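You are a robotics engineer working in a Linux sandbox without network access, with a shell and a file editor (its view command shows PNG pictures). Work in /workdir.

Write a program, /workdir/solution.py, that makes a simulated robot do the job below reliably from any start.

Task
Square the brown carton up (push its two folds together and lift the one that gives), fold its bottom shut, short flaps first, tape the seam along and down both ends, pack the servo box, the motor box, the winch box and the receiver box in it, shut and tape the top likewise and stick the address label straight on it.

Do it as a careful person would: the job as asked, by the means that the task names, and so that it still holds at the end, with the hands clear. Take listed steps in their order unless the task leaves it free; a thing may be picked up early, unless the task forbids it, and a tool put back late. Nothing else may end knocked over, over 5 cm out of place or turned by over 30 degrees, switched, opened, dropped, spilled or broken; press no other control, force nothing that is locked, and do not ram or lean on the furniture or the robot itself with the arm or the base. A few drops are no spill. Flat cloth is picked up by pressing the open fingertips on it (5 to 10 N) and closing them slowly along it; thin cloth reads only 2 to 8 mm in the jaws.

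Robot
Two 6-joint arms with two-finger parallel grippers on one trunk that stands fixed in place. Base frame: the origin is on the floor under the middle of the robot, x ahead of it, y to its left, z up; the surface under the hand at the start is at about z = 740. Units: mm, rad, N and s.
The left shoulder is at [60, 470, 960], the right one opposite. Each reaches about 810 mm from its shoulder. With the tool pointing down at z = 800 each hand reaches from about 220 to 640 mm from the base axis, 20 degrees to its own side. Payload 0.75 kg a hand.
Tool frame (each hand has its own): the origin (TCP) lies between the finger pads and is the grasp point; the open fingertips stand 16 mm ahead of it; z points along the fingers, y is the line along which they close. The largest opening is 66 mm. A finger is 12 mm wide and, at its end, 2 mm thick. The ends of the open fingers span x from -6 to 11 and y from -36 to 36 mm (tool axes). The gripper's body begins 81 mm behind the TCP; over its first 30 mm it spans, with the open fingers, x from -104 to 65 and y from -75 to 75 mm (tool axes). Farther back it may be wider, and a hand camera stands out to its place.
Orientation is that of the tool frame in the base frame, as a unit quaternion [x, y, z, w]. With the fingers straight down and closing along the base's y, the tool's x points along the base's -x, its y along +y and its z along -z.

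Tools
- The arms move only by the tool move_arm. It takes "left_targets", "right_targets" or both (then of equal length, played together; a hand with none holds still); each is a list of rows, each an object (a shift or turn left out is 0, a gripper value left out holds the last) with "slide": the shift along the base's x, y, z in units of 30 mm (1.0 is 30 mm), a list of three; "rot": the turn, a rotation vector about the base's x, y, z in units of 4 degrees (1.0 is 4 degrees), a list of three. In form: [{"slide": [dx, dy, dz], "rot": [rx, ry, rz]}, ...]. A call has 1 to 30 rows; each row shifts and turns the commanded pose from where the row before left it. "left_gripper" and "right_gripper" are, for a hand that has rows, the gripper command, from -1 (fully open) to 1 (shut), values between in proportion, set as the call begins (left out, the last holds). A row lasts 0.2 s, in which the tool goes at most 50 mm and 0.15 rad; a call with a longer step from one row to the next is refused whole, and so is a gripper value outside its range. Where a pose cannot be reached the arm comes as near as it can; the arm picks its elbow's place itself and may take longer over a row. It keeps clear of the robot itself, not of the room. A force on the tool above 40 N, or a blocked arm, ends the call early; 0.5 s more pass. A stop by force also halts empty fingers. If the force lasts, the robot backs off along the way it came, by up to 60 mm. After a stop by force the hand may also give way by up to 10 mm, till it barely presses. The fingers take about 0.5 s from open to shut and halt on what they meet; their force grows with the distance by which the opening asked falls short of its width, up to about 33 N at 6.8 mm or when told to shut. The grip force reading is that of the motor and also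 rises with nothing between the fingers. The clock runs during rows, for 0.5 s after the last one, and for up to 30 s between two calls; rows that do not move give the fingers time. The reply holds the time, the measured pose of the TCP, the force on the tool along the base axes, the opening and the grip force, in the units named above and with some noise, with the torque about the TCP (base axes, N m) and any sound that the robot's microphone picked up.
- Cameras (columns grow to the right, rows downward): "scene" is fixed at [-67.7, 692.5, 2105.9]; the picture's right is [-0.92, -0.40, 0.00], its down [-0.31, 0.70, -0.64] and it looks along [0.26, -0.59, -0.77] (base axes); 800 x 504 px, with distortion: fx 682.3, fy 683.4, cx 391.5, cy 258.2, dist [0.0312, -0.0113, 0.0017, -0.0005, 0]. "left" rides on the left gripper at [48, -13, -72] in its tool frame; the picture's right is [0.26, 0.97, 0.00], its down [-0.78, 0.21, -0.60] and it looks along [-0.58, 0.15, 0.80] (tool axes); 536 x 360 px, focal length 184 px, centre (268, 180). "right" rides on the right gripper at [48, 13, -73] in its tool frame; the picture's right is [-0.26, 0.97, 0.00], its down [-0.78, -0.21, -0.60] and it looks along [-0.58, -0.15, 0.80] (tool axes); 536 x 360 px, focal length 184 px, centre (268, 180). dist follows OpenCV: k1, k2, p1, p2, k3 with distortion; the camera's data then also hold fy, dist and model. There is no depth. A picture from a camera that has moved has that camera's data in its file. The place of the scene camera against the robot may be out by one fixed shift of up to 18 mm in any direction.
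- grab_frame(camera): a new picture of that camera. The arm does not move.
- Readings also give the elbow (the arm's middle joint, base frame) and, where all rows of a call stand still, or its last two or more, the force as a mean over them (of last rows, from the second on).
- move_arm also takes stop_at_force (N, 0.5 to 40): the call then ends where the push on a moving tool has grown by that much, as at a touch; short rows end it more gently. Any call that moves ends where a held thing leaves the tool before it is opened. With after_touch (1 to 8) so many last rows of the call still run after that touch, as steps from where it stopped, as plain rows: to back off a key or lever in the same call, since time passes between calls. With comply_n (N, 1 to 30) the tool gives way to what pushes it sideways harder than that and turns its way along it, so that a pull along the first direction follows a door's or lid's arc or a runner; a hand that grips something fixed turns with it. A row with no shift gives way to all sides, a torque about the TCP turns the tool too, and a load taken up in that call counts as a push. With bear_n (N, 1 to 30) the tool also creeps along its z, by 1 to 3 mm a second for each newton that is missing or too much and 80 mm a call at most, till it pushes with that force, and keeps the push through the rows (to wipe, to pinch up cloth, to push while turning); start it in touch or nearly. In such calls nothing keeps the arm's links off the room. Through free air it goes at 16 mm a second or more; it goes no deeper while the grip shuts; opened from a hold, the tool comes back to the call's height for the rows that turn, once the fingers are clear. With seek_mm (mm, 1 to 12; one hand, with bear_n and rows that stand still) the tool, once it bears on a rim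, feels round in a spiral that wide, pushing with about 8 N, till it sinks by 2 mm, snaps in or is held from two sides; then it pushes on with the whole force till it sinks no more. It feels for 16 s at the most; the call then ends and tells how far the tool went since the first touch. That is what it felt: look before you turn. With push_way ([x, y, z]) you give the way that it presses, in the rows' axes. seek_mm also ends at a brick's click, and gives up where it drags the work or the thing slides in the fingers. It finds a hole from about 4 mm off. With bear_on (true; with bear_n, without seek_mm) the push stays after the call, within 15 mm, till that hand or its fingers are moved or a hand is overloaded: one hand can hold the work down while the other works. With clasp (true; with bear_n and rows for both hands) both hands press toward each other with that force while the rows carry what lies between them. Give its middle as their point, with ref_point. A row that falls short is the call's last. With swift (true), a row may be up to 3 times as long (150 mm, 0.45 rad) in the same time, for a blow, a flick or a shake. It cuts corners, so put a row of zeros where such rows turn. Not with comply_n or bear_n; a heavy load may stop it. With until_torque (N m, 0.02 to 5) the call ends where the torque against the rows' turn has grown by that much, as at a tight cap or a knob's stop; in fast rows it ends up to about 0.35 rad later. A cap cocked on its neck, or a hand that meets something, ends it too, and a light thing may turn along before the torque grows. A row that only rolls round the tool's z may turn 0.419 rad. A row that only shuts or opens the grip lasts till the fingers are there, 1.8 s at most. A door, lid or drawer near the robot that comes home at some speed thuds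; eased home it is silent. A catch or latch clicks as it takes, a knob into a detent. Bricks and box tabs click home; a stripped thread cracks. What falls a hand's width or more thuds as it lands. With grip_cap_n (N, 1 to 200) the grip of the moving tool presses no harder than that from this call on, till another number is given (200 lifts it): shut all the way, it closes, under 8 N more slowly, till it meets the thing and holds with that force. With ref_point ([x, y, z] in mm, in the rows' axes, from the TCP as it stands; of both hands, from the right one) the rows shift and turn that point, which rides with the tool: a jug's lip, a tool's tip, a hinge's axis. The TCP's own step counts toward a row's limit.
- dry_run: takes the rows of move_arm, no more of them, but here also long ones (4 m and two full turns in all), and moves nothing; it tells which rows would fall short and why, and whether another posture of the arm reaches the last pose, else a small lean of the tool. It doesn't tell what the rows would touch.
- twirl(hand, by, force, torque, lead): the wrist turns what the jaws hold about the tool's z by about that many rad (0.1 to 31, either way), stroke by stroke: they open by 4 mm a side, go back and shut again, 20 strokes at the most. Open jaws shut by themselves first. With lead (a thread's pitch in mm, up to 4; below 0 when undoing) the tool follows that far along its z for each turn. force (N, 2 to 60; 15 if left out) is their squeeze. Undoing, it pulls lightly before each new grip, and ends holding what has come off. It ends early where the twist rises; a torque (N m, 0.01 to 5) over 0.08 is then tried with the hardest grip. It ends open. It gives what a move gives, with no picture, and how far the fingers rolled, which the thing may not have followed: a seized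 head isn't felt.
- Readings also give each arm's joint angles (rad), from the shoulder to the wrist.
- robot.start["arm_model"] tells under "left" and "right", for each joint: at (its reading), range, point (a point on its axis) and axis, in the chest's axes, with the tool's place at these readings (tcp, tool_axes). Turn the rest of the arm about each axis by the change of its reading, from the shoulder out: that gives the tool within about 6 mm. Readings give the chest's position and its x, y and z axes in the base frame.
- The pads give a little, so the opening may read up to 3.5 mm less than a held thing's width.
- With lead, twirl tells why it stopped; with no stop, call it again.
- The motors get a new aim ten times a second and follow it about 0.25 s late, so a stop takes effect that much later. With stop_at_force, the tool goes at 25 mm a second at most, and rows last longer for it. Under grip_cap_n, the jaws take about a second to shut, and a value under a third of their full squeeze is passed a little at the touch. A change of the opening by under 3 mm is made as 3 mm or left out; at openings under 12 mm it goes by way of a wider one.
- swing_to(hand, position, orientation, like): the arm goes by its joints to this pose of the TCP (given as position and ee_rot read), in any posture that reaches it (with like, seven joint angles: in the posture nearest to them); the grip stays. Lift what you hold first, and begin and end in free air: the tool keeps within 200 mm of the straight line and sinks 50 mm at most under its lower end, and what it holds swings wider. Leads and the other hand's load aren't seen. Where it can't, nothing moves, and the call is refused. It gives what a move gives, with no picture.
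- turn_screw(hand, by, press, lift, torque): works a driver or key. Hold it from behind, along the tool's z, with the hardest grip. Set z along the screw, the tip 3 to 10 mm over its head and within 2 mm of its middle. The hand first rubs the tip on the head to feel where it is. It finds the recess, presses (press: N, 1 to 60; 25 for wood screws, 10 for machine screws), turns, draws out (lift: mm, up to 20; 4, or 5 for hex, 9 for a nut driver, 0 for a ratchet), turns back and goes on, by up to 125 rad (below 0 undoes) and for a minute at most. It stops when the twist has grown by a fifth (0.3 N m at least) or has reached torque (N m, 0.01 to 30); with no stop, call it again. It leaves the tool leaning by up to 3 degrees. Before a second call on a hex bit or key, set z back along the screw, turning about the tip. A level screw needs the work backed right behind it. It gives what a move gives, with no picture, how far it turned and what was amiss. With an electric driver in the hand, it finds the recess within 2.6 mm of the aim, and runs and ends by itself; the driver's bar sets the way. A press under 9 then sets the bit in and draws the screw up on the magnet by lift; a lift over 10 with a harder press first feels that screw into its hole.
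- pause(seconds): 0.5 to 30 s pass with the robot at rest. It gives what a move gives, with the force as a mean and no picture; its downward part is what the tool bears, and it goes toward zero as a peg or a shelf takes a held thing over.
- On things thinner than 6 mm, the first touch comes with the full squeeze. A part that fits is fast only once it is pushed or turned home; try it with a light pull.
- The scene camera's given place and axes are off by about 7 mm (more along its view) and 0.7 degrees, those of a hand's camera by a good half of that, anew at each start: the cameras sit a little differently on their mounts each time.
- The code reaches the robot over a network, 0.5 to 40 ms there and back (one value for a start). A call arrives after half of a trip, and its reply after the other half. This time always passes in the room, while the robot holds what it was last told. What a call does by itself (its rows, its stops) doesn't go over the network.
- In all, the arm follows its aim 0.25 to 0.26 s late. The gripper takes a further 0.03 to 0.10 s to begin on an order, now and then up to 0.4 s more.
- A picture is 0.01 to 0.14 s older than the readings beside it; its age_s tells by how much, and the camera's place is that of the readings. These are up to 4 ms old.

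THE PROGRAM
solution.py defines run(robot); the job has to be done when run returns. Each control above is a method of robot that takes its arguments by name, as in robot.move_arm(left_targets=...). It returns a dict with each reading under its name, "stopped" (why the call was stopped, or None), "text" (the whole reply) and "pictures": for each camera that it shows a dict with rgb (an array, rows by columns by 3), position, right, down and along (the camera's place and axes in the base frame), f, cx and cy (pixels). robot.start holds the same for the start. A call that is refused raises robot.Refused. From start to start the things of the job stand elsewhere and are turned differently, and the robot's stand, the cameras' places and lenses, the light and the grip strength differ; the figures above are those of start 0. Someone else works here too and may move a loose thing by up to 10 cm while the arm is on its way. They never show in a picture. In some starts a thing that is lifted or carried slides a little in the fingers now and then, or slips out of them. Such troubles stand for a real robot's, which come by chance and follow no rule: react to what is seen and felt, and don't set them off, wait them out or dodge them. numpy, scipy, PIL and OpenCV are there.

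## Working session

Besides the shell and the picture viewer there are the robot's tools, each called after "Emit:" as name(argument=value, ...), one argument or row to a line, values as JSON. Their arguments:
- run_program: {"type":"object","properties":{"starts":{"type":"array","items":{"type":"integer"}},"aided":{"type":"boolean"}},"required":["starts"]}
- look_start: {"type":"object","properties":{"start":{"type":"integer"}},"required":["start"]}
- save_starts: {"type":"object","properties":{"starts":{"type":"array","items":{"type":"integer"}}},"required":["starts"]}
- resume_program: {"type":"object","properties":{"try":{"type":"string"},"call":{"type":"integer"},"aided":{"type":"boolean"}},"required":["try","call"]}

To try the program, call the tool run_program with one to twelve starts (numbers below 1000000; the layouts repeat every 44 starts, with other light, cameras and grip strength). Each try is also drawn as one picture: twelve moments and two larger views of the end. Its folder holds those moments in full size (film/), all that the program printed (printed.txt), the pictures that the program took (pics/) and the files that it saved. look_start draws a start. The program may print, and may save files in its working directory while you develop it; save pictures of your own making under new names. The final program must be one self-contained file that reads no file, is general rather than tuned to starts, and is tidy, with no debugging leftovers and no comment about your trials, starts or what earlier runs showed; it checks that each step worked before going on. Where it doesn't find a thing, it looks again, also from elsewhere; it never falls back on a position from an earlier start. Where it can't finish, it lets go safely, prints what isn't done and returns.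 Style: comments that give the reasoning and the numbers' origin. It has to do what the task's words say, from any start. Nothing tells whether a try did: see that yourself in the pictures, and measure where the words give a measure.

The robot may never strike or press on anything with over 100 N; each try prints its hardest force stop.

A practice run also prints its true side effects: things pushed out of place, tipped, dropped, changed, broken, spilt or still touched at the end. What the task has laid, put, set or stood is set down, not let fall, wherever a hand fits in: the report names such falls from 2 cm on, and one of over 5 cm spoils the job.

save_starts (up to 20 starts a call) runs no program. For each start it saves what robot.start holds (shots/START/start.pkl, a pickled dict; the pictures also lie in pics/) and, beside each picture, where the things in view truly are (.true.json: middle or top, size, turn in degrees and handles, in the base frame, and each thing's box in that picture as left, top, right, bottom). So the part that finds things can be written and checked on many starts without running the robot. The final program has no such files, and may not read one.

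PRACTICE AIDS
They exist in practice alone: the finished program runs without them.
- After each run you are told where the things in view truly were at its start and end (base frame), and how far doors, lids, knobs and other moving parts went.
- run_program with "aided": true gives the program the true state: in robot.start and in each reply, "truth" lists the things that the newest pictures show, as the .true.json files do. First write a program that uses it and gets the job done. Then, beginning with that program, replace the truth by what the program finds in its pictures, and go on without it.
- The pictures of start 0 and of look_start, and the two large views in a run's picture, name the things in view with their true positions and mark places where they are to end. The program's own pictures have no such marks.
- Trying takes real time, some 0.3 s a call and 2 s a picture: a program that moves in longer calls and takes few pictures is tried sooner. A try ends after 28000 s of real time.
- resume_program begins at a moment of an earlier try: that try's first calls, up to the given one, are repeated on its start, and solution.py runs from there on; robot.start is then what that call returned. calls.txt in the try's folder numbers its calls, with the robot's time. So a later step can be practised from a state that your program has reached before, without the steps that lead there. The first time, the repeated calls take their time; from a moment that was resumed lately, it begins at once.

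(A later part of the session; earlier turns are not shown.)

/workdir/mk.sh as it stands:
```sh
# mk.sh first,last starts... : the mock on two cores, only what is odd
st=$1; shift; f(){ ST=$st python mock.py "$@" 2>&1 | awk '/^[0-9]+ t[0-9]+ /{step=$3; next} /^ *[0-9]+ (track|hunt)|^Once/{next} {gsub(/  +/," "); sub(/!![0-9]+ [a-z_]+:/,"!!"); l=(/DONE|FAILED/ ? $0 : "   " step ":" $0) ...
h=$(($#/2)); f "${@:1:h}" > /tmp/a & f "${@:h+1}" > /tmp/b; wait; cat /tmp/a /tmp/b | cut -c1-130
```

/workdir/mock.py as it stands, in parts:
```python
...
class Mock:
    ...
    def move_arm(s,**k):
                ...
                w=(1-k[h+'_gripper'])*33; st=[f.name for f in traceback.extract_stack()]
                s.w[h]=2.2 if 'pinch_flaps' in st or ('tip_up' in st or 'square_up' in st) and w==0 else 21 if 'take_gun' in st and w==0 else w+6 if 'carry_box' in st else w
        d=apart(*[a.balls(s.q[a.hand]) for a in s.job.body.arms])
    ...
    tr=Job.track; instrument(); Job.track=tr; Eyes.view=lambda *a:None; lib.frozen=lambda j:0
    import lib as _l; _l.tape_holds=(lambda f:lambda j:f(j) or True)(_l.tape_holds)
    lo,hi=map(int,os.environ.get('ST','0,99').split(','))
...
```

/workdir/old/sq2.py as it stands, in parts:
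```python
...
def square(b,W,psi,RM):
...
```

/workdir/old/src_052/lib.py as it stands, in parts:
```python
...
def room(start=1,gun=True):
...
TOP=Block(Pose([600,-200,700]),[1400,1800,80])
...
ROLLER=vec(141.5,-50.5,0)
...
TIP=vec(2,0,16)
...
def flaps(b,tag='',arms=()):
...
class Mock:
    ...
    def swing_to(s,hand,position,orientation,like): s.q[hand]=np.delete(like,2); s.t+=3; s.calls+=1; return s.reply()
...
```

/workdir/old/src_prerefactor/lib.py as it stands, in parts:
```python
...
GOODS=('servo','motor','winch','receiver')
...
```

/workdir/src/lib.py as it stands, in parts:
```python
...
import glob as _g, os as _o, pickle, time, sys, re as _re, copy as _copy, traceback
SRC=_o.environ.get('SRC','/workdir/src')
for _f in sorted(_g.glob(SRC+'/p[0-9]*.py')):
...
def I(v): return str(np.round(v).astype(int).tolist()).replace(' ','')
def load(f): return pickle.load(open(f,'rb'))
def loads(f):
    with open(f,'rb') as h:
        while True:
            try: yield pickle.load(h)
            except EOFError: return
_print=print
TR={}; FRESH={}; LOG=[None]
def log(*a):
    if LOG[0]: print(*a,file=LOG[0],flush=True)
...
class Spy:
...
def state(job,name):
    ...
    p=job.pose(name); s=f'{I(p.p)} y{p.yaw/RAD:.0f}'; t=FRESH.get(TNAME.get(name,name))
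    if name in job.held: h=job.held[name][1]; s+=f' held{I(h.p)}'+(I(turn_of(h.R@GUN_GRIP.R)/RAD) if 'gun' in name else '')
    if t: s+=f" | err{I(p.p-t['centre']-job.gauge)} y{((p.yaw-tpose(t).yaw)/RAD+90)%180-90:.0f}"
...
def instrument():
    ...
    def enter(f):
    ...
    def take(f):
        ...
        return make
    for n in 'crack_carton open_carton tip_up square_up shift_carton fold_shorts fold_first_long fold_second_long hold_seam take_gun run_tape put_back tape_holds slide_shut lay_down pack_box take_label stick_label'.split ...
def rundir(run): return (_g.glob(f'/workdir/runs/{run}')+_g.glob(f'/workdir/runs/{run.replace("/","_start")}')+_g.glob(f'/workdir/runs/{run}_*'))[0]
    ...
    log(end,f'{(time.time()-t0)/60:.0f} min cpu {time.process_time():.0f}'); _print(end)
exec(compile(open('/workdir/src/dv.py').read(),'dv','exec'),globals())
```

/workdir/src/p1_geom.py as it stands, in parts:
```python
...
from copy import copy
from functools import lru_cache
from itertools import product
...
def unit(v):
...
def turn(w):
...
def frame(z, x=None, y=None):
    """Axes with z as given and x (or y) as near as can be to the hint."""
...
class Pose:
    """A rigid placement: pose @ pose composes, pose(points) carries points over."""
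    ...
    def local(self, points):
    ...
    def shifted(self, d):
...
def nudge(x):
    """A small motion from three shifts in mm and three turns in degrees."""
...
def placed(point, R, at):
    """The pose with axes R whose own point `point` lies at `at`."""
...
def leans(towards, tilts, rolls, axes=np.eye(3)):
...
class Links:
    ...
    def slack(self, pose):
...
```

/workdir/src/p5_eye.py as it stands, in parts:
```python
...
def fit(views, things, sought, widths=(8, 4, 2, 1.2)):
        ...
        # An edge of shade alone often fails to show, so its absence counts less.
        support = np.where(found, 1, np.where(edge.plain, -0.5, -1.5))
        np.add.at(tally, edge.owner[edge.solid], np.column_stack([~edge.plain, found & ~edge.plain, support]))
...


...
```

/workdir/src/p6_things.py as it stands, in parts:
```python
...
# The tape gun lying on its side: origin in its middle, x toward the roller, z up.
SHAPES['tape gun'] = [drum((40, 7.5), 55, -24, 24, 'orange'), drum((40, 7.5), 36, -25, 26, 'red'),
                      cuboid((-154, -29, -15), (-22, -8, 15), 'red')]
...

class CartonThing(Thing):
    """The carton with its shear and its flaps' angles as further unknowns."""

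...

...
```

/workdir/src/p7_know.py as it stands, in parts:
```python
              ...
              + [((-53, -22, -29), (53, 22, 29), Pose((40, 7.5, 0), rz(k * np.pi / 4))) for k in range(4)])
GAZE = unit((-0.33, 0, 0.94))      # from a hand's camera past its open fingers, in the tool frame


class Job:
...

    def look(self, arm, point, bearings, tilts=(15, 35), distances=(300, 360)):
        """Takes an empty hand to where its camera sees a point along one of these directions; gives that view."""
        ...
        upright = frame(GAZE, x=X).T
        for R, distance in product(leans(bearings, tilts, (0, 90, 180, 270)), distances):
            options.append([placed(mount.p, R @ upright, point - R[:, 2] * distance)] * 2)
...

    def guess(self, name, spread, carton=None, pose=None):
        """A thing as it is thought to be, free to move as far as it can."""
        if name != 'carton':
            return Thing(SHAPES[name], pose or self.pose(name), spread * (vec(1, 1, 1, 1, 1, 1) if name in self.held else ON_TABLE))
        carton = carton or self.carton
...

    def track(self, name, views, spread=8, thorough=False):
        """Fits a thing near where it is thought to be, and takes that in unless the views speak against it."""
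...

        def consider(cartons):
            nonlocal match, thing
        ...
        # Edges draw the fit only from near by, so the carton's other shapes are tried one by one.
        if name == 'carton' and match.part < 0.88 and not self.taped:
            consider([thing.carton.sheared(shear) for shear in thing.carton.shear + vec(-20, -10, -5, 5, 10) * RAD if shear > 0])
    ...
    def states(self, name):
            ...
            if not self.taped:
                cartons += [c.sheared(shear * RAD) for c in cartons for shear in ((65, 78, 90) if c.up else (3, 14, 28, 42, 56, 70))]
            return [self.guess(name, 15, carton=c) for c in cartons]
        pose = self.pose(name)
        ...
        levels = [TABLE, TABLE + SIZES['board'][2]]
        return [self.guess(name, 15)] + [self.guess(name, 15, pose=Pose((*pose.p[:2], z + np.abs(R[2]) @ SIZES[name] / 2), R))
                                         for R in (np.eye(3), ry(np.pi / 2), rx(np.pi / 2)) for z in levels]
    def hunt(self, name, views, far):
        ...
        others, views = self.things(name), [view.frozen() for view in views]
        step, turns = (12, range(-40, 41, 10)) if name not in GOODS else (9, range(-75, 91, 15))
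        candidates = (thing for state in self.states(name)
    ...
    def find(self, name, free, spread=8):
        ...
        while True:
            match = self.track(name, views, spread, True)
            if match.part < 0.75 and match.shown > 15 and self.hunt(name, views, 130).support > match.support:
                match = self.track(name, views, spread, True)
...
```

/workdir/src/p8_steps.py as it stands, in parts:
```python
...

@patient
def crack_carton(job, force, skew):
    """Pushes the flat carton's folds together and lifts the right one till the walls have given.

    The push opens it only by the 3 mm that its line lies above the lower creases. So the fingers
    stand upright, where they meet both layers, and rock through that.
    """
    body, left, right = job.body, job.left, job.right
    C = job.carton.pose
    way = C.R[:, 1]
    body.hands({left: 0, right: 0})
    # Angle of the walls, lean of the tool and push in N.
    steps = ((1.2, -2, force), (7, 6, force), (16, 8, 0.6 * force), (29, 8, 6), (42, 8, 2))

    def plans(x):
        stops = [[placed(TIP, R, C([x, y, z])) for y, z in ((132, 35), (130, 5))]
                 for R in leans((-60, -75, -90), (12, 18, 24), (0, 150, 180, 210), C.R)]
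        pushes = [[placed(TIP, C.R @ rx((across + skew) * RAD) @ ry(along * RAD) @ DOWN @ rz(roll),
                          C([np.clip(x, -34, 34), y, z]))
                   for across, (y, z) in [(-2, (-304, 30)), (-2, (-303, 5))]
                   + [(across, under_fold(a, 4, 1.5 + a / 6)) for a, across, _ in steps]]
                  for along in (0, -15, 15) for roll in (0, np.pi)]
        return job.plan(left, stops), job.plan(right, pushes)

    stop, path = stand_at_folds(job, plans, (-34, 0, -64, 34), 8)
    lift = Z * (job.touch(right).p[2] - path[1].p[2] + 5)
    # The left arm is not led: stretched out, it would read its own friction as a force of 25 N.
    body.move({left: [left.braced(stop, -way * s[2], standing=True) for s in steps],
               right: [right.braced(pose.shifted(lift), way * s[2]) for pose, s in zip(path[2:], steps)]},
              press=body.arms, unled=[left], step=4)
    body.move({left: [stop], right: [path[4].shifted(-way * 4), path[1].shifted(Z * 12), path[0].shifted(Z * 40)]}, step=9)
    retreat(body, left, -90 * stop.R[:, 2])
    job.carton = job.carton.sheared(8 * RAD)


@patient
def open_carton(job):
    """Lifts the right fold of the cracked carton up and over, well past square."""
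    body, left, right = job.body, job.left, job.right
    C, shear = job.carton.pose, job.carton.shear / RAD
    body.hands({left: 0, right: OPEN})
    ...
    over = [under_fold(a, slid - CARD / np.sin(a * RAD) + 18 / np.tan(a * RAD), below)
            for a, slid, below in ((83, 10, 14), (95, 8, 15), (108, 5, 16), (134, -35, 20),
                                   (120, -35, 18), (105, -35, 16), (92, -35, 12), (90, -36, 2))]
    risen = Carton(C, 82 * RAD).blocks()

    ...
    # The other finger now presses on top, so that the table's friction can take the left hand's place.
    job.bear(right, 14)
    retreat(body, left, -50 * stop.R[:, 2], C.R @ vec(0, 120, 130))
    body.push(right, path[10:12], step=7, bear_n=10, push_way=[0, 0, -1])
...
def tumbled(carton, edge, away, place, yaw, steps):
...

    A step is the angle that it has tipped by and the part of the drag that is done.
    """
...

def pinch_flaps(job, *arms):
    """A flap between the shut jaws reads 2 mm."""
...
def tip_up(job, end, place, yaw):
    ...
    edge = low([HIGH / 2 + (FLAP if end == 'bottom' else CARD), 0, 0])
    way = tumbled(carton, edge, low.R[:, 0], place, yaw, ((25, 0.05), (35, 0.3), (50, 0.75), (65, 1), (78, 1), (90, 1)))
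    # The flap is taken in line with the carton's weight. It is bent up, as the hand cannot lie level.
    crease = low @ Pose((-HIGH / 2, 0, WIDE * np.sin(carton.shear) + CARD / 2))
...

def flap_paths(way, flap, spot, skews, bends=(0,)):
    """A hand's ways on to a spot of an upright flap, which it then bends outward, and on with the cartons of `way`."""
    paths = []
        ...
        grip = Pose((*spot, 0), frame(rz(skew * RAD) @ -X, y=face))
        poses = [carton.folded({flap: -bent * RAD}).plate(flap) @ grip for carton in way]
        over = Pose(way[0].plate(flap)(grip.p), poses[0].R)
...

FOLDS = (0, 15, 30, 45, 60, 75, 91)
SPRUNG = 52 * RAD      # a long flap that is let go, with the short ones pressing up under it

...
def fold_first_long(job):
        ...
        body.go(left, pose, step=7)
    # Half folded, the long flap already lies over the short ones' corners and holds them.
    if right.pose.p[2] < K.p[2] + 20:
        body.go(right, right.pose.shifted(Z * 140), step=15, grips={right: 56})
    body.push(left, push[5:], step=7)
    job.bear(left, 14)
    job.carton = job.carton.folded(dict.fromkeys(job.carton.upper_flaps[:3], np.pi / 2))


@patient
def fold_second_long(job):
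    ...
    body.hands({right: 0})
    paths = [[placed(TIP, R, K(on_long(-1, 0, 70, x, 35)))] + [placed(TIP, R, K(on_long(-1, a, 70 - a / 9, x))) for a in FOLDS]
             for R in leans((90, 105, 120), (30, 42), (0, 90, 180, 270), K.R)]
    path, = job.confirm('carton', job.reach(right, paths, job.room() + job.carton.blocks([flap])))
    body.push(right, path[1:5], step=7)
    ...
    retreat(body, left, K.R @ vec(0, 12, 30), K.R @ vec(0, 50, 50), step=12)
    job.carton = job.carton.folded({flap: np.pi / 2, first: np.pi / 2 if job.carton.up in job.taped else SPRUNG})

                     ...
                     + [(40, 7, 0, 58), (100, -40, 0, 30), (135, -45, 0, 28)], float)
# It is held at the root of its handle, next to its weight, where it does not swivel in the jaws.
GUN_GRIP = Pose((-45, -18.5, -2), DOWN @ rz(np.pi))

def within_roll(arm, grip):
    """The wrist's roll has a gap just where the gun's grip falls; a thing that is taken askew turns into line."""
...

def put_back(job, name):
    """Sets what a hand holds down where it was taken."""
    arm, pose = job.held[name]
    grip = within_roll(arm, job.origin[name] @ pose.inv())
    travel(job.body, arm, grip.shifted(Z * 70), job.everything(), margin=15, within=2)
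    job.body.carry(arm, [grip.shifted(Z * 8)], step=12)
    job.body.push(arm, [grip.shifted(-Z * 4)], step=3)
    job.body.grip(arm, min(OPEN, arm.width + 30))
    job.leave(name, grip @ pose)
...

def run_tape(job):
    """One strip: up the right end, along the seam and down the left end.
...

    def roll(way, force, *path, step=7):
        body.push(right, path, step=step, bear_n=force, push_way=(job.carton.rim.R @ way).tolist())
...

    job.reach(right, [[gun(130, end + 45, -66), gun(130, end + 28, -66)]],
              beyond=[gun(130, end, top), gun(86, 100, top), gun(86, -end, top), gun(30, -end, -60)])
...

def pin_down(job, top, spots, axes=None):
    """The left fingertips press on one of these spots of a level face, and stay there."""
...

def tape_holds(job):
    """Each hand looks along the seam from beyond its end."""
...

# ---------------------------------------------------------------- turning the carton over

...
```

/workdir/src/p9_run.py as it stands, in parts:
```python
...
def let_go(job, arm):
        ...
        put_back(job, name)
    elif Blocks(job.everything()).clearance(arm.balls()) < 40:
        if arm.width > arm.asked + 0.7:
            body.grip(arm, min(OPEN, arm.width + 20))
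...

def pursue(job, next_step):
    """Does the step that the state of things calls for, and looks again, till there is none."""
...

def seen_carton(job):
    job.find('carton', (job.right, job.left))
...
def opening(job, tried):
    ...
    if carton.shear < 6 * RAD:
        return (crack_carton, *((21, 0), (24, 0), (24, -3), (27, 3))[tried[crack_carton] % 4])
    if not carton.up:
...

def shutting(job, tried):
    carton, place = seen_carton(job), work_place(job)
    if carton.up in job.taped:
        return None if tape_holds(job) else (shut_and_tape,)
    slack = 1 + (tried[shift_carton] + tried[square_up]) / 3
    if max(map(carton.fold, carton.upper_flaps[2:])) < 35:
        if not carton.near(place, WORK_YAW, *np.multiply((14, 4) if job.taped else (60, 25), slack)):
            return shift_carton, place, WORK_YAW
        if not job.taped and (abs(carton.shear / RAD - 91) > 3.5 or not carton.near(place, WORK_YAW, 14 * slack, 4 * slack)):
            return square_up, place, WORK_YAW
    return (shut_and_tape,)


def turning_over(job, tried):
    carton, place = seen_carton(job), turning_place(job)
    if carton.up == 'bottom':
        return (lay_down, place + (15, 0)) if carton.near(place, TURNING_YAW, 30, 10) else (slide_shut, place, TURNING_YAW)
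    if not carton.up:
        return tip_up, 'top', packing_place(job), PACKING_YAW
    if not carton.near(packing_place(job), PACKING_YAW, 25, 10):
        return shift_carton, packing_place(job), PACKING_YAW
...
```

```bash
cd /workdir && cp -r src old/src_093 && cat > ed.py <<'E'
# sub(file, old, new): exact, unique replacement; between(file, start, end, new): replace from start up to (not including) end
def sub(f,a,b):
    f='/workdir/src/'+[x for x in __import__('os').listdir('/workdir/src') if x.startswith(f) and x.endswith('.py')][0]; s=open(f).read()
    assert s.count(a)==1,(f,s.count(a),a[:60]); open(f,'w').write(s.replace(a,b))
def cut(f,a,z,b):
    f='/workdir/src/'+[x for x in __import__('os').listdir('/workdir/src') if x.startswith(f) and x.endswith('.py')][0]; s=open(f).read()
    assert s.count(a)==1,(f,s.count(a),a[:60]); i=s.index(a); j=s.index(z,i+1) if z else len(s); open(f,'w').write(s[:i]+b+s[j:])
E
cat > /tmp/e1.py <<'E'
import sys; sys.path.insert(0,'/workdir'); from ed import *
sub('p5',"np.where(edge.plain, -0.5, -1.5))","np.where(edge.plain, -1, -1.5))")
cut('p6',"SHAPES['tape gun'] =","ON_TABLE","""SHAPES['tape gun'] = [drum((38.5, 8.2), 55, -24, 23.6, 'orange'), drum((38.5, 8.2), 36.5, -24.5, 24.1, 'red'),
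                      cuboid((-154, -28.8, -14), (-22, -8.6, 14), 'red')]
""")
sub('p6',"class CartonThing(Thing):",'''class HeldThing(Thing):
    """Between the jaws a thing can slide along them and swivel, but hardly move across."""

    def __init__(self, solids, tool, guess, spread):
        super().__init__(solids, guess, spread * vec(1, 0.15, 1, 0.2, 1.5, 0.3))
        self.tool = tool

    @property
    def pose(self):
        return self.tool @ nudge(self.x) @ self.guess


class CartonThing(Thing):''')
# ---- p7
sub('p7',"GAZE = unit((-0.33, 0, 0.94))      # from a hand's camera past its open fingers, in the tool frame\n","")
cut('p7',"    def look(self","        for R, distance",'''    def look(self, arm, point, bearings, tilts=(15, 35), distances=(300, 360), gaze=19):
        """Takes an empty hand to where its camera sees a point along one of these directions; gives that view.

        The point then lies `gaze` degrees from the tool's axis; from 27 on the fingers are in the way.
        """
        mount, options = nominal_mount(arm.hand), []
        upright = ry(gaze * RAD)
''')
cut('p7',"    def guess(self","    def track(",'''    def guess(self, name, spread, state=None):
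        """A thing as it is thought to be, or in another state, free to move as far as it can."""
        if name in self.held:
            arm, pose = self.held[name]
            return HeldThing(SHAPES[name], arm.pose, state or pose, spread)
        if name != 'carton':
            return Thing(SHAPES[name], state or self.pose(name), spread * ON_TABLE)
        carton = state or self.carton
        loose = {flap: 1.5 for flap in CartonThing.FLAPS if carton.shear > 20 * RAD and flap[1] not in self.taped}
        return CartonThing(carton, spread * ON_TABLE, 1 if self.taped else 6, {**loose, **dict.fromkeys(carton.loose_flaps, 7)})

    def accept(self, name, thing):
        if name == 'carton':
            self.carton = self.last_seen = thing.carton
        elif name in self.held:
            arm, before = self.held[name]
            self.held[name] = arm, arm.pose.inv() @ thing.pose
            arm.load[:, :3] = self.held[name][1](before.local(arm.load[:, :3]))
        elif name in self.packed:
            self.packed[name] = self.carton.pose.inv() @ thing.pose
        else:
            self.places[name] = thing.pose

''')
cut('p7',"        def consider(cartons):","        if name == 'carton' and match.part < 0.88",'''        def consider(states):
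            nonlocal match, thing
            rival = likeliest(views, others, [self.guess(name, spread, state) for state in states], (5, 2, 1.2), 1)
            if rival[0].support > match.support + 12:
                match, thing = rival

        # Edges draw the fit only from near by, so a thing's other shapes and swivels are tried one by one.
        if name in self.held and match.part < 0.85:
            consider([Pose(R=ry(a * RAD)) @ self.held[name][1] for a in (-45, -30, -15, 15, 30, 45)])
''')
sub('p7',"self.guess(name, 15, carton=c)","self.guess(name, 15, c)")
sub('p7',"self.guess(name, 15, pose=Pose(","self.guess(name, 15, Pose(")
sub('p7',"((65, 78, 90) if c.up else (3, 14, 28, 42, 56, 70))","((42, 54, 66, 78, 90) if c.up else (3, 14, 28, 42, 56, 70))")
sub('p7',"        step, turns = (12, range(-40, 41, 10)) if name not in GOODS else (9, range(-75, 91, 15))",
"        step, turns = (9, range(-75, 91, 15)) if name in GOODS else (12, range(-40, 41, 10) if far < 200 else range(-180, 180, 12))")
cut('p7',"        while True:\n            match = self.track","                match = self.track(name, views, spread, True)\n            if match.sure",'''        while True:
            match = self.track(name, views, spread, True)
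            # It is sought as far as someone may have moved it; in the last looks, as far as it may have fallen.
            far = 130 if len(sides) > 1 else 240
            if name not in self.held and match.part < 0.75 and self.hunt(name, views, far).support > match.support:
''')
# ---- p8: opening
sub('p8',"    retreat(body, left, -90 * stop.R[:, 2])\n","    retreat(body, left, way * 14 + Z * 4, -90 * stop.R[:, 2])\n")
sub('p8',"((83, 10, 14), (95, 8, 15), (108, 5, 16), (134, -35, 20),","((90, 11, 14), (98, 8, 15), (108, 5, 16), (134, -35, 20),")
sub('p8',"Carton(C, 82 * RAD).blocks()","Carton(C, 88 * RAD).blocks()")
sub('p8',"""    job.bear(right, 14)
    retreat(body, left, -50""","""    job.touch(right)
    job.bear(right, 16)
    retreat(body, left, -50""")
cut('p8',"    A step is the angle that it has tipped by","def pinch_flaps",'''    A step is the angle that it has tipped by, the part of the drag that is done, and the edge's height.
    """
    def moved(shift, angle, part, lift=0):
        R = rz(part * carton.swing_to(yaw)) @ turn(np.cross(Z, away) * angle * RAD)
        return carton.moved(placed(edge, R, edge + part * shift + Z * lift))

    shift = np.r_[place - moved(0, 90, 1).middle[:2], 0]
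    return [moved(shift, *step) for step in steps]


''')
sub('p8',"""    way = tumbled(carton, edge, low.R[:, 0], place, yaw, ((25, 0.05), (35, 0.3), (50, 0.75), (65, 1), (78, 1), (90, 1)))
""","""    # At about 55 degrees the edge is right under the hand and would jam if it dragged, so there it is lifted.
    way = tumbled(carton, edge, low.R[:, 0], place, yaw,
                  ((25, 0.05), (38, 0.3, 6), (50, 0.75, 14), (55, 1, 14), (58, 1, 2), (70, 1, 1), (80, 1), (90, 1)))
""")
sub('p8',"""def flap_paths(way, flap, spot, skews, bends=(0,)):
    \"\"\"A hand's ways on to a spot of an upright flap, which it then bends outward, and on with the cartons of `way`.\"\"\"""",
"""def flap_paths(way, flap, spot, skews, bends=(0,)):
    \"\"\"A hand's ways on to a spot of an upright flap, which it may bend outward, and on with the cartons of `way`.\"\"\"""")
sub('p8',"carton.folded({flap: -bent * RAD}).plate(flap) @ grip for carton in way]","carton.folded({flap: -bent * RAD} if bent else {}).plate(flap) @ grip for carton in way]")
cut('p8',"@patient\ndef square_up","@patient\ndef shift_carton",'''@patient
def draw_square(job, place, yaw):
    """Each hand pinches a short flap toward a blunt corner; they draw the carton square, and to its place.

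    The right hand then bends its flap in and keeps hold of it.
    """
    body, way = job.body, sliding(job.carton, place, yaw, 91 * RAD)
    near, far = job.carton.upper_flaps[:2]
    way += [way[-1].folded({far: a * RAD}) for a in (21, 42)]
    body.hands({job.left: OPEN, job.right: 50})
    # The right hand leans to the carton's middle line, to pass between the long flaps. The left cannot reach that far upright.
    right, left = job.confirm('carton', job.reach(job.right, flap_paths(way, far, (64, -28), SKEWS)),
                              job.reach(job.left, flap_paths(way[:4], near, (48, -46), (0, -12, 12), (22, 33, 44))))
    body.go(job.right, right[1], step=12, within=2.5)
    body.go(job.left, left[1], step=12, within=3)
    body.move({job.left: left[2:3], job.right: right[2:3]}, step=7, grips=dict.fromkeys(body.arms, 0), rest=2)
    pinch_flaps(job, *body.arms)
    job.carton = way[3]
    body.move({job.left: left[3:], job.right: right[3:6]}, step=6)
    body.move({job.left: left[-1:], job.right: right[5:]}, step=7)
    job.carton = way[-1]
    leave_flaps(job, job.left)
    return right[-2]


SKEWS = (12, 20)


@patient
def crease_short(job):
    """The left hand pushes its short flap right in, in line with the right hand's hold."""
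    K, flap = job.carton.rim, job.carton.upper_flaps[0]
    job.body.hands({job.left: 0})
    push, = job.confirm('carton', short_push(job, K.local(job.right.pose.p)[1]))
    job.body.push(job.left, push[1:], step=7)
    leave_short(job)
    job.carton = job.carton.folded({flap: SPRUNG})


def square_up(job, place, yaw):
    """The carton would spring back at the next touch. Short flaps that lean in between the long ones keep it square."""
    eased = draw_square(job, place, yaw)
    job.find('carton', [job.left])
    crease_short(job)
    job.body.go(job.right, eased, step=7)
    leave_flaps(job, job.right)
    job.carton = job.carton.folded({job.carton.upper_flaps[1]: 25 * RAD})


''')
cut('p8',"SPRUNG = 52","@patient\ndef fold_first_long",'''SPRUNG = 52 * RAD      # where a flap comes to rest that was folded right in


def folding(job, flap):
    """A flap's angles, from where it is to right in."""
    return np.linspace(min(job.carton.fold(flap), 60), 91, 7)


def short_push(job, line):
    """Brings the left hand before the short flap on its side, to push it in along a line of the rim's frame."""
    K, shorts = job.carton.rim, job.carton.upper_flaps[:2]
    angles = folding(job, shorts[0])
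    points = [on_short(-1, angles[0], 64, line, 45)] + [on_short(-1, a, 64 - a / 7, line) for a in angles]
    return job.reach(job.left, [[placed(TIP, R, K(point)) for point in points]
                                for R in leans((0, -12, -25), (45, 55, 65, 72), (0, 90, 180, 270), K.R)],
                     job.room() + job.carton.blocks(shorts))


def leave_short(job):
    K = job.carton.rim
    retreat(job.body, job.left, K.R @ vec(-15, 0, 20), K.R @ vec(-90, 0, 40), step=14)


@patient
def fold_shorts(job):
    """Pushes the short flaps against each other, and leaves the right jaws as a wedge between their edges.

    Every flap springs back when let go, and the carton slides at a touch. So each push has a
    counter-push, and each flap is held till the next one lies on it.
    """
    body, left, right = job.body, job.left, job.right
    K, shorts = job.carton.rim, job.carton.upper_flaps[:2]
    angles = folding(job, shorts[1])
    body.hands({left: 0, right: OPEN})
    # The wedge ends far enough from the seam for the first long flap to pass it.
    line, aside, paths = -12, -44, []
    for tilt, skew in product((0, 15, 25), (0, -12, 12)):
        def pose(angle, point, finger):
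            R = K.R @ rx(tilt * max(0, 1 - angle / 60) * RAD) @ rz(skew * RAD) @ frame(-Z, x=Y)
            return placed(TIP + Y * finger, R, K(point))
        paths.append([pose(angles[0], on_short(1, angles[0], r, line, 30), 34) for r in (110, 68)]
                     + [pose(a, on_short(1, a, 68 + a / 15, np.interp(a, (60, 91), (line, aside))), 34) for a in angles]
                     + [pose(90, (x, aside, z), 0) for x, z in ((3, -6), (0, -14), (0, -20))])
    wedge, push = job.confirm('carton', job.reach(right, paths), short_push(job, line))
    body.go(right, wedge[1], step=12, within=2)
    body.move({left: push[1:], right: wedge[2:-3]}, step=7)
    body.go(right, *wedge[-3:], step=5)
    leave_short(job)
    job.carton = job.carton.folded({flap: np.pi / 2 for flap in shorts})


''')
sub('p8',"FOLDS = (0, 15, 30, 45, 60, 75, 91)\n","")
cut('p8',"    # Half folded, the long flap","    job.carton = job.carton.folded(dict.fromkeys",'''    body.push(left, push[5:], step=7)
    job.bear(left, 14)
    # The long flap now holds the short ones.
    if right.pose.p[2] < K.p[2] + 20:
        body.go(right, right.pose.shifted(Z * 140), step=15, grips={right: 56})
''')
sub('p8',"""    paths = [[placed(TIP, R, K(on_long(-1, 0, 70, x, 35)))] + [placed(TIP, R, K(on_long(-1, a, 70 - a / 9, x))) for a in FOLDS]
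             for R in leans((90, 105, 120), (30, 42), (0, 90, 180, 270), K.R)]
""","""    angles = folding(job, flap)
    points = [on_long(-1, angles[0], 70, x, 35)] + [on_long(-1, a, 70 - a / 9, x) for a in angles]
    paths = [[placed(TIP, R, K(point)) for point in points] for R in leans((90, 105, 120), (30, 42), (0, 90, 180, 270), K.R)]
""")
sub('p8',"first: np.pi / 2 if job.carton.up in job.taped else SPRUNG})","first: SPRUNG})")
# ---- taping
cut('p8',"# It is held at the root of its handle","def within_roll",'''END, TOP = LONG / 2 + CARD + 12, 14.5      # where the roller's middle is when it touches an end wall or the top


def gun_grip(slant):
    """At the root of the handle, next to the gun's weight, where it does not swivel in the jaws.

    With the fingers slanted away from the roller, the wrist stays well bent along the seam.
    """
    return Pose((-47, -18.7, -2), ry(slant * RAD) @ DOWN @ rz(np.pi))


''')
cut('p8',"@patient\ndef take_gun","def put_back",'''@patient
def take_gun(job):
    body, right, gun = job.body, job.right, job.pose('tape gun')
    slant = next((s for s in (13, 9, 5, 0, -10) if right.slack((gun @ gun_grip(s)).shifted(Z * 60)) > 20), -25)
    grip = within_roll(right, gun @ gun_grip(slant))
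    body.hands({right: OPEN})
    (_, grip), = job.confirm('tape gun', job.reach(right, [[grip.shifted(Z * 60), grip]], job.carton.blocks(), []))
    body.go(right, grip, step=10, within=2, grips={right: 50})
    if not 17 < body.grip(right, 0) < 26:
        raise Trouble('the tape gun is not in the jaws')
    job.origin['tape gun'] = job.home['tape gun']
    job.take('tape gun', right, GUN_BALLS, gun_grip(slant).inv())
    body.carry(right, [grip.shifted(Z * 30)], step=6)
    body.carry(right, [grip.shifted(Z * 110)], step=15)
    job.track('tape gun', job.glance('tape gun'), 4)


''')
cut('p8',"def put_back","    job.body.carry(arm, [grip.shifted(Z * 8)]",'''def put_back(job, name):
    """Sets what a hand holds down where it was taken. It may have slid in the jaws, so it is looked at on the way."""
    for above in (130, 70):
        job.track(name, job.glance(name), 5)
        arm, pose = job.held[name]
        grip = within_roll(arm, job.origin[name] @ pose.inv())
        travel(job.body, arm, grip.shifted(Z * above), job.everything(), margin=15, within=2)
''')
cut('p8',"def run_tape","    def roll(way",'''def aimed(job, angle, x, z):
    """The tool's pose with the roller at (x, z) of the rim, and the gun pointing `angle` down from the seam."""
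    K = job.carton.rim
    return placed(ROLLER, K.R @ ry(angle * RAD) @ rx(np.pi / 2), K([x, 0, z])) @ job.held['tape gun'][1].inv()


def tape_plan(job):
    way = [aimed(job, *stop) for stop in ((130, END + 45, -66), (130, END + 28, -66), (130, END, TOP), (86, 100, TOP),
                                          (86, -END, TOP), (30, -END, 0), (30, -END, -45))]
    plan = job.plan(job.right, [way[:2]], beyond=way[2:])
    if min(abs(q[4]) for q in job.right.traced(plan.posture, between(way)) or [[0] * 6]) < 0.25:
        raise Trouble('the wrist would come straight along the seam')
    return plan


def run_tape(job, plan):
    """One strip: up the right end, along the seam and down the left end.

    The gun twists in the jaws like a spring. Held aslant to the card, it evens out the roller's push.
    """
    body, left, right = job.body, job.left, job.right
    gun = partial(aimed, job)

    def look():
        views = job.glance('carton')
        job.track('carton', views, 4)
        job.track('tape gun', views, 3)

''')
cut('p8',"    job.reach(right, [[gun(130, end + 45","def pin_down",'''    job.enter(plan)
    look()
    body.carry(right, [gun(130, END + 28, -66), gun(130, END + 3, -66)], step=10)
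    roll(-X, 4, *[gun(130, END, -66)] * 4, gun(130, END, 4), step=5)
    free(gun(120, END + 3, TOP + 4), gun(86, END - 18, TOP + 3))
    roll(-Z, 5, *[gun(86, END - 18, TOP)] * 4, gun(86, -20, TOP))

    # The tape now holds the flaps. The left hand makes way, and holds the carton beside the seam.
    K = job.carton.rim
    body.go(left, left.pose.shifted(Z * 60), step=15)
    pin_down(job, K, ((-70, 62), (-50, 62)), leans((-60, -75, -90), (45, 55, 65), (0, 90, 180, 270), K.R))
    roll(-Z, 5, gun(86, 14 - END, TOP))
    free(gun(70, 8 - END, TOP + 4), gun(45, -END - 4, TOP), gun(30, -END - 3, -2))
    roll(X, 3, *[gun(30, -END, -2)] * 4, gun(30, -END, -41), step=5)
    # Tipped forward, the gun brings its blade on to the tape.
    for a in (44, 52, 58, 64):
        roll(X, 3, gun(a, -END, -41), step=5)
    free(gun(55, -END - 25, -41), gun(55, -END - 40, 40))
    body.carry(right, [gun(75, -END - 40, 110)], step=15)
    retreat(body, left, Z * 70)


''')
cut('p8',"def tape_holds","# ---------------------------------------------------------------- turning the carton over",'''def tape_shows(job, view):
    """For spots along the seam and down both ends: whether the view shows them a stronger orange than the card beside."""
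    spots = [(side * (LONG + CARD) / 2, z) for side in (-1, 1) for z in (-12, -26, -40)] + [(x, CARD) for x in range(-110, 111, 20)]
    points = job.carton.rim([[(x, y, z) for y in (-12, 12, -40, 40)] for x, z in spots])
    pixels, depth = view.pixels(points), view.camera().local(points)[..., 2]
    clear = (np.abs(view.cast(job.things(), pixels.reshape(-1, 2))[0].reshape(depth.shape) - depth) < 12) & (sampled(view.clear, pixels) > 0.99)
    orange = tint(sampled(cv2.blur(view.image, (3, 3)), pixels)).sum(-1)
    # Tape stands out by 0.3 to 0.6, and bare card by under 0.1.
    return clear.all(1) & (orange[:, :2].min(1) - orange[:, 2:].mean(1) > 0.15)


def tape_holds(job):
    """The hands look at the ends and the seam till tape has shown all along. Where it glares it shows only from elsewhere."""
    K, shown = job.carton.rim, False
    for (x, z, tilts, aside), arm in product(((115, -15, (45, 55), 0), (40, 0, (15, 30), 0), (115, -15, (40, 60), 35)), job.body.arms):
        inward = K.yaw / RAD + 180 * (arm is job.right) - arm.side * aside
        try:
            view = job.look(arm, K([-arm.side * x, 0, z]), (inward - 15, inward, inward + 15), tilts, (210, 270), gaze=10)
        except Trouble:
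            continue
        job.track('carton', [view], 3)
        shown |= tape_shows(job, view)
        if shown.all():
            return True
    return False


def shut_and_tape(job):
    fold_shut(job)
    for attempt in range(3):
        try:
            take_gun(job)
            plan = tape_plan(job)
            break
        except Trouble:
            if attempt == 2:
                raise
            let_go(job, job.right)
    run_tape(job, plan)
    put_back(job, 'tape gun')


def return_gun(job):
    take_gun(job)
    put_back(job, 'tape gun')


''')
sub('p1',"from functools import lru_cache","from functools import lru_cache, partial")
# ---- p9
sub('p9',"    elif Blocks(job.everything()).clearance(arm.balls()) < 40:\n","    elif arm.pose.p[2] < TABLE + 300:\n        arm.load = None\n")
cut('p9',"def pursue","def seen_carton",'''def free_hands(job):
    for arm in (job.right, job.left):
        for _ in range(3):
            try:
                let_go(job, arm)
                break
            except Trouble:
                pass


def pursue(job, next_step):
    """Does the step that the state of things calls for, and looks again, till there is none."""
    tried = Counter()
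    while max(tried.values(), default=0) < 7:
        step = next_step
        try:
            step, *args = next_step(job, tried) or [None]
            if not step:
                return
            step(job, *args)
        except Trouble as trouble:
            print('Once more, as %s.' % trouble)
            free_hands(job)
        tried[step] += 1
    raise Trouble('one of its steps fails again and again')


''')
sub('p9',"((21, 0), (24, 0), (24, -3), (27, 3))","((20, 0), (23, 0), (23, -3), (26, 3))")
cut('p9',"def shutting","def turning_over",'''def shutting(job, tried):
    carton, place = seen_carton(job), work_place(job)
    folds = [carton.fold(flap) for flap in carton.upper_flaps]
    # Only tape keeps both long flaps down. A third strip would not do what two have not done.
    if carton.up not in job.taped and min(folds[2:]) > 75 and (tape_holds(job) or tried[shut_and_tape] > 2):
        job.taped.add(carton.up)
    if carton.up in job.taped:
        job.find('tape gun', [job.right])
        astray = max(np.divide(job.pose('tape gun').gap(job.home['tape gun']), (30, 18 * RAD))) > 1
        return (return_gun,) if astray and tried[return_gun] < 3 else None
    if max(folds[2:]) > 35:
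        return (shut_and_tape,) if carton.near(place, WORK_YAW, 28, 8) or tried[slide_shut] > 2 else (slide_shut, place, WORK_YAW)
    if not job.taped and max(folds[:2]) < 25:
        return square_up if carton.near(place, WORK_YAW, 60, 25) else shift_carton, place, WORK_YAW
    if carton.near(place, WORK_YAW, *((14, 4) if tried[shift_carton] < 3 else (25, 7))):
        return (shut_and_tape,)
    return shift_carton, place, WORK_YAW


''')
E
python /tmp/e1.py && sed -i "s/'crack_carton open_carton tip_up square_up /'crack_carton open_carton tip_up square_up draw_square crease_short /; s/+(I(turn_of(h.R@GUN_GRIP.R)\/RAD) if 'gun' in name else '')/+(I(turn_of(h.R@gun_grip(0).R)\/RAD) if 'gun' in name else '')/" src/lib.py && cat > t7.py <<'E'
import sys; sys.path.insert(0,'src'); from lib import *
c=Carton.standing((352,-150),WORK_YAW,'bottom',91*RAD); far=c.upper_flaps[1]; K=c.rim
way=[c.folded({far:a*RAD}) for a in (0,21,42)]; B=Blocks(c.blocks([far])); L=Blocks([b for a in range(0,92,10) for b in c.folded({c.upper_flaps[0]:a*RAD}).blocks([far])])
for y in (-20,-28,-36):
  for skew in (-20,-12,0,12,20):
    for p in flap_paths(way,far,(64,y),(skew,)):
        b=hand_balls(2); b=np.column_stack([p[-1](b[:,:3]),b[:,3]])
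        print(y,skew,I(K.local(p[-1]([0,0,-200]))),round(B.clearance(b)),round(L.clearance(b)),[q.round(1).tolist() for q in Arm('right').postures(p[-1])][:1],end=' | ')
    print()
E
python t7.py
```

```text
-20 -20 [-47,-91,183] -3 -3 [[0.9, 0.1, 2.0, -1.0, 0.9, 0.5]] | -20 -20 [-47,-91,183] 5 5 [[0.9, 0.1, 2.0, -1.0, 0.9, -2.7]] | 
-20 -12 [-53,-65,189] -12 -12 [[1.0, 0.1, 1.9, -0.9, 1.1, 0.4]] | -20 -12 [-53,-65,189] 17 16 [[1.0, 0.1, 1.9, -0.9, 1.1, -2.8]] | 
-20 0 [-56,-23,192] 0 0 [[1.0, 0.3, 1.7, -0.8, 1.3, 0.3]] | -20 0 [-56,-23,192] 29 16 [[1.0, 0.3, 1.7, -0.8, 1.3, -2.8]] | 
-20 12 [-54,19,189] 8 8 [[1.0, 0.4, 1.5, -0.7, 1.5, 0.2]] | -20 12 [-54,19,189] 22 16 [[1.0, 0.4, 1.5, -0.7, 1.5, -2.9]] | 
-20 20 [-49,45,183] 2 2 [[0.9, 0.5, 1.4, -0.7, 1.7, 0.2]] | -20 20 [-49,45,183] 13 13 [[0.9, 0.5, 1.4, -0.7, 1.7, -2.9]] | 
-28 -20 [-47,-99,183] -3 -3 [[0.9, 0.0, 2.0, -1.0, 0.9, 0.5]] | -28 -20 [-47,-99,183] -3 -3 [[0.9, 0.0, 2.0, -1.0, 0.9, -2.7]] | 
-28 -12 [-52,-73,189] -4 -4 [[1.0, 0.1, 1.9, -0.9, 1.1, 0.4]] | -28 -12 [-52,-73,189] 9 9 [[1.0, 0.1, 1.9, -0.9, 1.1, -2.8]] | 
-28 0 [-56,-31,192] -3 -3 [[1.0, 0.2, 1.8, -0.8, 1.3, 0.3]] | -28 0 [-56,-31,192] 27 16 [[1.0, 0.2, 1.8, -0.8, 1.3, -2.8]] | 
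-28 12 [-54,11,189] 8 8 [[1.0, 0.4, 1.6, -0.7, 1.5, 0.3]] | -28 12 [-54,11,189] 30 16 [[1.0, 0.4, 1.6, -0.7, 1.5, -2.9]] | 
-28 20 [-49,37,183] -3 -3 [[0.9, 0.5, 1.4, -0.7, 1.7, 0.2]] | -28 20 [-49,37,183] 21 17 [[0.9, 0.5, 1.4, -0.7, 1.7, -2.9]] | 
-36 -20 [-47,-107,183] -11 -11 [[0.9, 0.0, 2.1, -1.0, 0.9, 0.5]] | -36 -20 [-47,-107,183] -11 -11 [[0.9, 0.0, 2.1, -1.0, 0.9, -2.7]] | 
-36 -12 [-52,-81,189] 1 1 [[1.0, 0.1, 2.0, -0.9, 1.0, 0.4]] | -36 -12 [-52,-81,189] 1 1 [[1.0, 0.1, 2.0, -0.9, 1.0, -2.7]] | 
-36 0 [-56,-39,192] -3 -3 [[1.0, 0.2, 1.8, -0.8, 1.3, 0.3]] | -36 0 [-56,-39,192] 19 16 [[1.0, 0.2, 1.8, -0.8, 1.3, -2.8]] | 
-36 12 [-54,3,189] 6 6 [[1.0, 0.3, 1.6, -0.7, 1.5, 0.3]] | -36 12 [-54,3,189] 31 16 [[1.0, 0.3, 1.6, -0.7, 1.5, -2.9]] | 
-36 20 [-49,29,183] -4 -4 [[0.9, 0.4, 1.5, -0.7, 1.7, 0.2]] | -36 20 [-49,29,183] 29 17 [[0.9, 0.4, 1.5, -0.7, 1.7, -2.9]] | 
```

```bash
cd /workdir && cat > /tmp/e2.py <<'E'
import sys; sys.path.insert(0,'/workdir'); from ed import *
sub('p8',"""    # The right hand leans to the carton's middle line, to pass between the long flaps. The left cannot reach that far upright.
    right, left = job.confirm('carton', job.reach(job.right, flap_paths(way, far, (64, -28), SKEWS)),""",
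"""    # The right hand passes between the long flaps only with its camera on the near side. The left cannot reach that far upright.
    right, left = job.confirm('carton', job.reach(job.right, flap_paths(way, far, (64, -32), (0, 10, 20, -8))[1::2]),""")
sub('p8',"SKEWS = (12, 20)\n\n\n","")
E
python /tmp/e2.py; sed -i "s/or ('tip_up' in st or 'square_up' in st) and w==0/or ('tip_up' in st or 'draw_square' in st) and w==0/; s/_l.tape_holds=(lambda f:lambda j:f(j) or True)(_l.tape_holds)/_l.tape_shows=lambda j,v:np.ones(1,bool)*(j.body.robot.n%2>-1)/" mock.py; time bash mk.sh 0,2 0 1 5 7 17 19 3 10
```

```text
   draw_square: !! Trouble('the right arm has no posture for its next step') line [217]
0 FAILED square it up, shut and tape its bottom one of its steps fails again and again
   draw_square: !! Trouble('the right arm has no posture for its next step') line [217]
1 FAILED square it up, shut and tape its bottom one of its steps fails again and again
   draw_square: !! Trouble('the right arm has no posture for its next step') line [217]
5 FAILED square it up, shut and tape its bottom one of its steps fails again and again
   draw_square: !! Trouble('the right arm has no posture for its next step') line [217]
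7 FAILED square it up, shut and tape its bottom one of its steps fails again and again
   open_carton: left room 5 (-64, 35, -150) slack 67 q5 0.5
   open_carton: right room 3 (63, 25, 55) slack 206 q5 0.8
   draw_square: !! Trouble('the right arm has no posture for its next step') line [217]
17 FAILED square it up, shut and tape its bottom one of its steps fails again and again
   draw_square: !! Trouble('the right arm has no posture for its next step') line [217]
19 FAILED square it up, shut and tape its bottom one of its steps fails again and again
   draw_square: !! Trouble('the right arm has no posture for its next step') line [217]
3 FAILED square it up, shut and tape its bottom one of its steps fails again and again
   draw_square: !! Trouble('the right arm has no posture for its next step') line [217]
10 FAILED square it up, shut and tape its bottom one of its steps fails again and again
real	0m7.850s
user	0m14.938s
sys	0m0.071s
```

```bash
cd /workdir && cat > t7.py <<'E'
import sys; sys.path.insert(0,'src'); from lib import *
A=Arm('right')
for C in [(352,-140),(352,-250),(440,-140),(440,-230)]:
  c=Carton.standing(C,WORK_YAW,'bottom',91*RAD); far=c.upper_flaps[1]; K=c.rim
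  way=[Carton.standing(C,35*RAD,'bottom',77*RAD)]+[c.folded({far:a*RAD}) for a in (0,21,42)]
  for skew in (-12,0,12,24):
    for p in flap_paths(way,far,(64,-32),(skew,)):
        print(C,skew,[[round(float(x),1) for x in A.inverse(P)[0][3:]]+[round(A.slack(P))] for P in p[2:]],end=' | ')
    print()
E
python t7.py | cut -c1-230
```

```text
(352, -140) -12 [[-0.1, 1.1, 0.2, 186], [0.1, 1.2, -0.4, 153], [-0.4, 1.0, -0.0, 184], [-0.9, 1.1, 0.4, 210]] | (352, -140) -12 [[-0.1, 1.1, -2.9, 186], [0.1, 1.2, 2.7, 153], [-0.4, 1.0, 3.1, 184], [-0.9, 1.1, -2.7, 210]] | 
(352, -140) 0 [[-0.0, 1.4, 0.2, 149], [0.0, 1.4, -0.4, 117], [-0.4, 1.3, -0.0, 146], [-0.8, 1.3, 0.3, 170]] | (352, -140) 0 [[-0.0, 1.4, -2.9, 149], [0.0, 1.4, 2.8, 117], [-0.4, 1.3, 3.1, 146], [-0.8, 1.3, -2.8, 170]] | 
(352, -140) 12 [[0.0, 1.6, 0.2, 115], [-0.1, 1.7, -0.3, 84], [-0.4, 1.5, -0.1, 111], [-0.7, 1.5, 0.3, 133]] | (352, -140) 12 [[0.0, 1.6, -3.0, 115], [-0.1, 1.7, 2.8, 84], [-0.4, 1.5, 3.1, 111], [-0.7, 1.5, -2.9, 133]] | 
(352, -140) 24 [[0.1, 1.9, 0.2, 85], [-0.1, 1.9, -0.3, 54], [-0.4, 1.8, -0.1, 79], [-0.7, 1.8, 0.2, 98]] | (352, -140) 24 [[0.1, 1.9, -3.0, 85], [-0.1, 1.9, 2.8, 54], [-0.4, 1.8, 3.1, 79], [-0.7, 1.8, -2.9, 98]] | 
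(352, -250) -12 [[0.0, 1.1, -0.1, 227], [0.1, 1.1, -0.7, 189], [-0.3, 0.9, -0.3, 240], [-0.9, 0.9, 0.3, 286]] | (352, -250) -12 [[0.0, 1.1, 3.1, 227], [0.1, 1.1, 2.4, 189], [-0.3, 0.9, 2.8, 240], [-0.9, 0.9, -2.8, 286]] | 
(352, -250) 0 [[0.0, 1.3, -0.1, 190], [0.0, 1.4, -0.6, 158], [-0.4, 1.1, -0.2, 206], [-0.8, 1.1, 0.3, 249]] | (352, -250) 0 [[0.0, 1.3, 3.1, 190], [0.0, 1.4, 2.5, 158], [-0.4, 1.1, 2.9, 206], [-0.8, 1.1, -2.9, 249]] | 
(352, -250) 12 [[-0.0, 1.6, -0.1, 157], [-0.1, 1.6, -0.5, 130], [-0.4, 1.4, -0.2, 174], [-0.8, 1.3, 0.2, 212]] | (352, -250) 12 [[-0.0, 1.6, 3.1, 157], [-0.1, 1.6, 2.6, 130], [-0.4, 1.4, 2.9, 174], [-0.8, 1.3, -2.9, 212]] | 
(352, -250) 24 [[-0.0, 1.8, -0.1, 128], [-0.2, 1.8, -0.5, 105], [-0.5, 1.6, -0.2, 144], [-0.7, 1.6, 0.2, 178]] | (352, -250) 24 [[-0.0, 1.8, 3.1, 128], [-0.2, 1.8, 2.6, 105], [-0.5, 1.6, 3.0, 144], [-0.7, 1.6, -2.9, 178]] | 
(440, -140) -12 [[-0.0, 1.2, 0.1, 121], [0.1, 1.3, -0.5, 83], [-0.3, 1.1, -0.2, 124], [-0.8, 1.0, 0.2, 159]] | (440, -140) -12 [[-0.0, 1.2, -3.0, 121], [0.1, 1.3, 2.6, 83], [-0.3, 1.1, 2.9, 124], [-0.8, 1.0, -2.9, 159]] | 
(440, -140) 0 [[-0.0, 1.5, 0.1, 81], [0.0, 1.6, -0.5, 48], [-0.4, 1.3, -0.2, 86], [-0.8, 1.3, 0.1, 119]] | (440, -140) 0 [[-0.0, 1.5, -3.0, 81], [0.0, 1.6, 2.7, 48], [-0.4, 1.3, 2.9, 86], [-0.8, 1.3, -3.0, 119]] | 
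(440, -140) 12 [[0.0, 1.8, 0.1, 46], [-0.1, 1.9, -0.4, 15], [-0.4, 1.6, -0.2, 50], [-0.7, 1.5, 0.1, 80]] | (440, -140) 12 [[0.0, 1.8, -3.0, 46], [-0.1, 1.9, 2.7, 15], [-0.4, 1.6, 2.9, 50], [-0.7, 1.5, -3.1, 80]] | 
(440, -140) 24 [[0.0, 2.1, 0.1, 14], [-0.2, 2.3, -0.5, -15], [-0.5, 2.0, -0.3, 17], [-0.7, 1.8, 0.0, 44]] | (440, -140) 24 [[0.0, 2.1, -3.0, 14], [-0.2, 2.3, 2.6, -15], [-0.5, 2.0, 2.9, 17], [-0.7, 1.8, -3.1, 44]] | 
(440, -230) -12 [[0.0, 1.1, -0.1, 151], [0.1, 1.3, -0.7, 110], [-0.3, 0.9, -0.4, 164], [-0.9, 0.8, 0.2, 214]] | (440, -230) -12 [[0.0, 1.1, 3.0, 151], [0.1, 1.3, 2.4, 110], [-0.3, 0.9, 2.7, 164], [-0.9, 0.8, -3.0, 214]] | 
(440, -230) 0 [[0.0, 1.4, -0.1, 112], [0.0, 1.5, -0.6, 79], [-0.4, 1.2, -0.3, 130], [-0.8, 1.1, 0.1, 176]] | (440, -230) 0 [[0.0, 1.4, 3.1, 112], [0.0, 1.5, 2.5, 79], [-0.4, 1.2, 2.8, 130], [-0.8, 1.1, -3.0, 176]] | 
(440, -230) 12 [[-0.0, 1.7, -0.1, 77], [-0.1, 1.7, -0.6, 49], [-0.4, 1.5, -0.3, 97], [-0.8, 1.4, 0.1, 139]] | (440, -230) 12 [[-0.0, 1.7, 3.1, 77], [-0.1, 1.7, 2.6, 49], [-0.4, 1.5, 2.8, 97], [-0.8, 1.4, -3.1, 139]] | 
(440, -230) 24 [[-0.0, 2.0, -0.1, 46], [-0.2, 2.0, -0.6, 23], [-0.5, 1.7, -0.3, 66], [-0.8, 1.6, 0.0, 103]] | (440, -230) 24 [[-0.0, 2.0, 3.1, 46], [-0.2, 2.0, 2.5, 23], [-0.5, 1.7, 2.8, 66], [-0.8, 1.6, -3.1, 103]] | 
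```

```bash
cd /workdir && cat > t7.py <<'E'
import sys; sys.path.insert(0,'src'); from lib import *
c=Carton.standing((352,-150),WORK_YAW,'bottom',91*RAD); far=c.upper_flaps[1]; K=c.rim
for A in (38,44):
 way=[c.folded({far:a*RAD}) for a in (0,21,A)]; B=Blocks(c.blocks([far])); L=Blocks([c.folded({c.upper_flaps[0]:a*RAD}).blocks()[5] for a in range(0,92,10)])
 for r in (64,70):
  for y in (-16,-24,-32):
    s=f'{A} {r} {y}:'
    for skew in (0,5,10,15):
        p=flap_paths(way,far,(r,y),(skew,))[0]; b=hand_balls(2); b=np.column_stack([p[-1](b[:,:3]),b[:,3]]); s+=f' {B.clearance(b):3.0f}/{L.clearance(b):.0f}'
    print(s)
E
python t7.py
```

```text
38 64 -16:   8/27  15/27  18/27  13/27
38 64 -24:   4/27  10/27  17/27  11/27
38 64 -32:   4/27   7/27  13/27  11/27
38 70 -16:  12/28  19/28  23/28  17/27
38 70 -24:   9/28  14/28  21/28  16/27
38 70 -32:   8/28  12/28  17/28  16/27
44 64 -16:   0/11   8/11   6/11   2/11
44 64 -24:  -6/11   1/11   6/11  -0/11
44 64 -32:  -7/11  -3/11   3/11  -1/11
44 70 -16:   3/11  10/11  11/11   6/11
44 70 -24:  -2/11   4/11  11/11   4/11
44 70 -32:  -3/11   1/11   6/11   4/11
```

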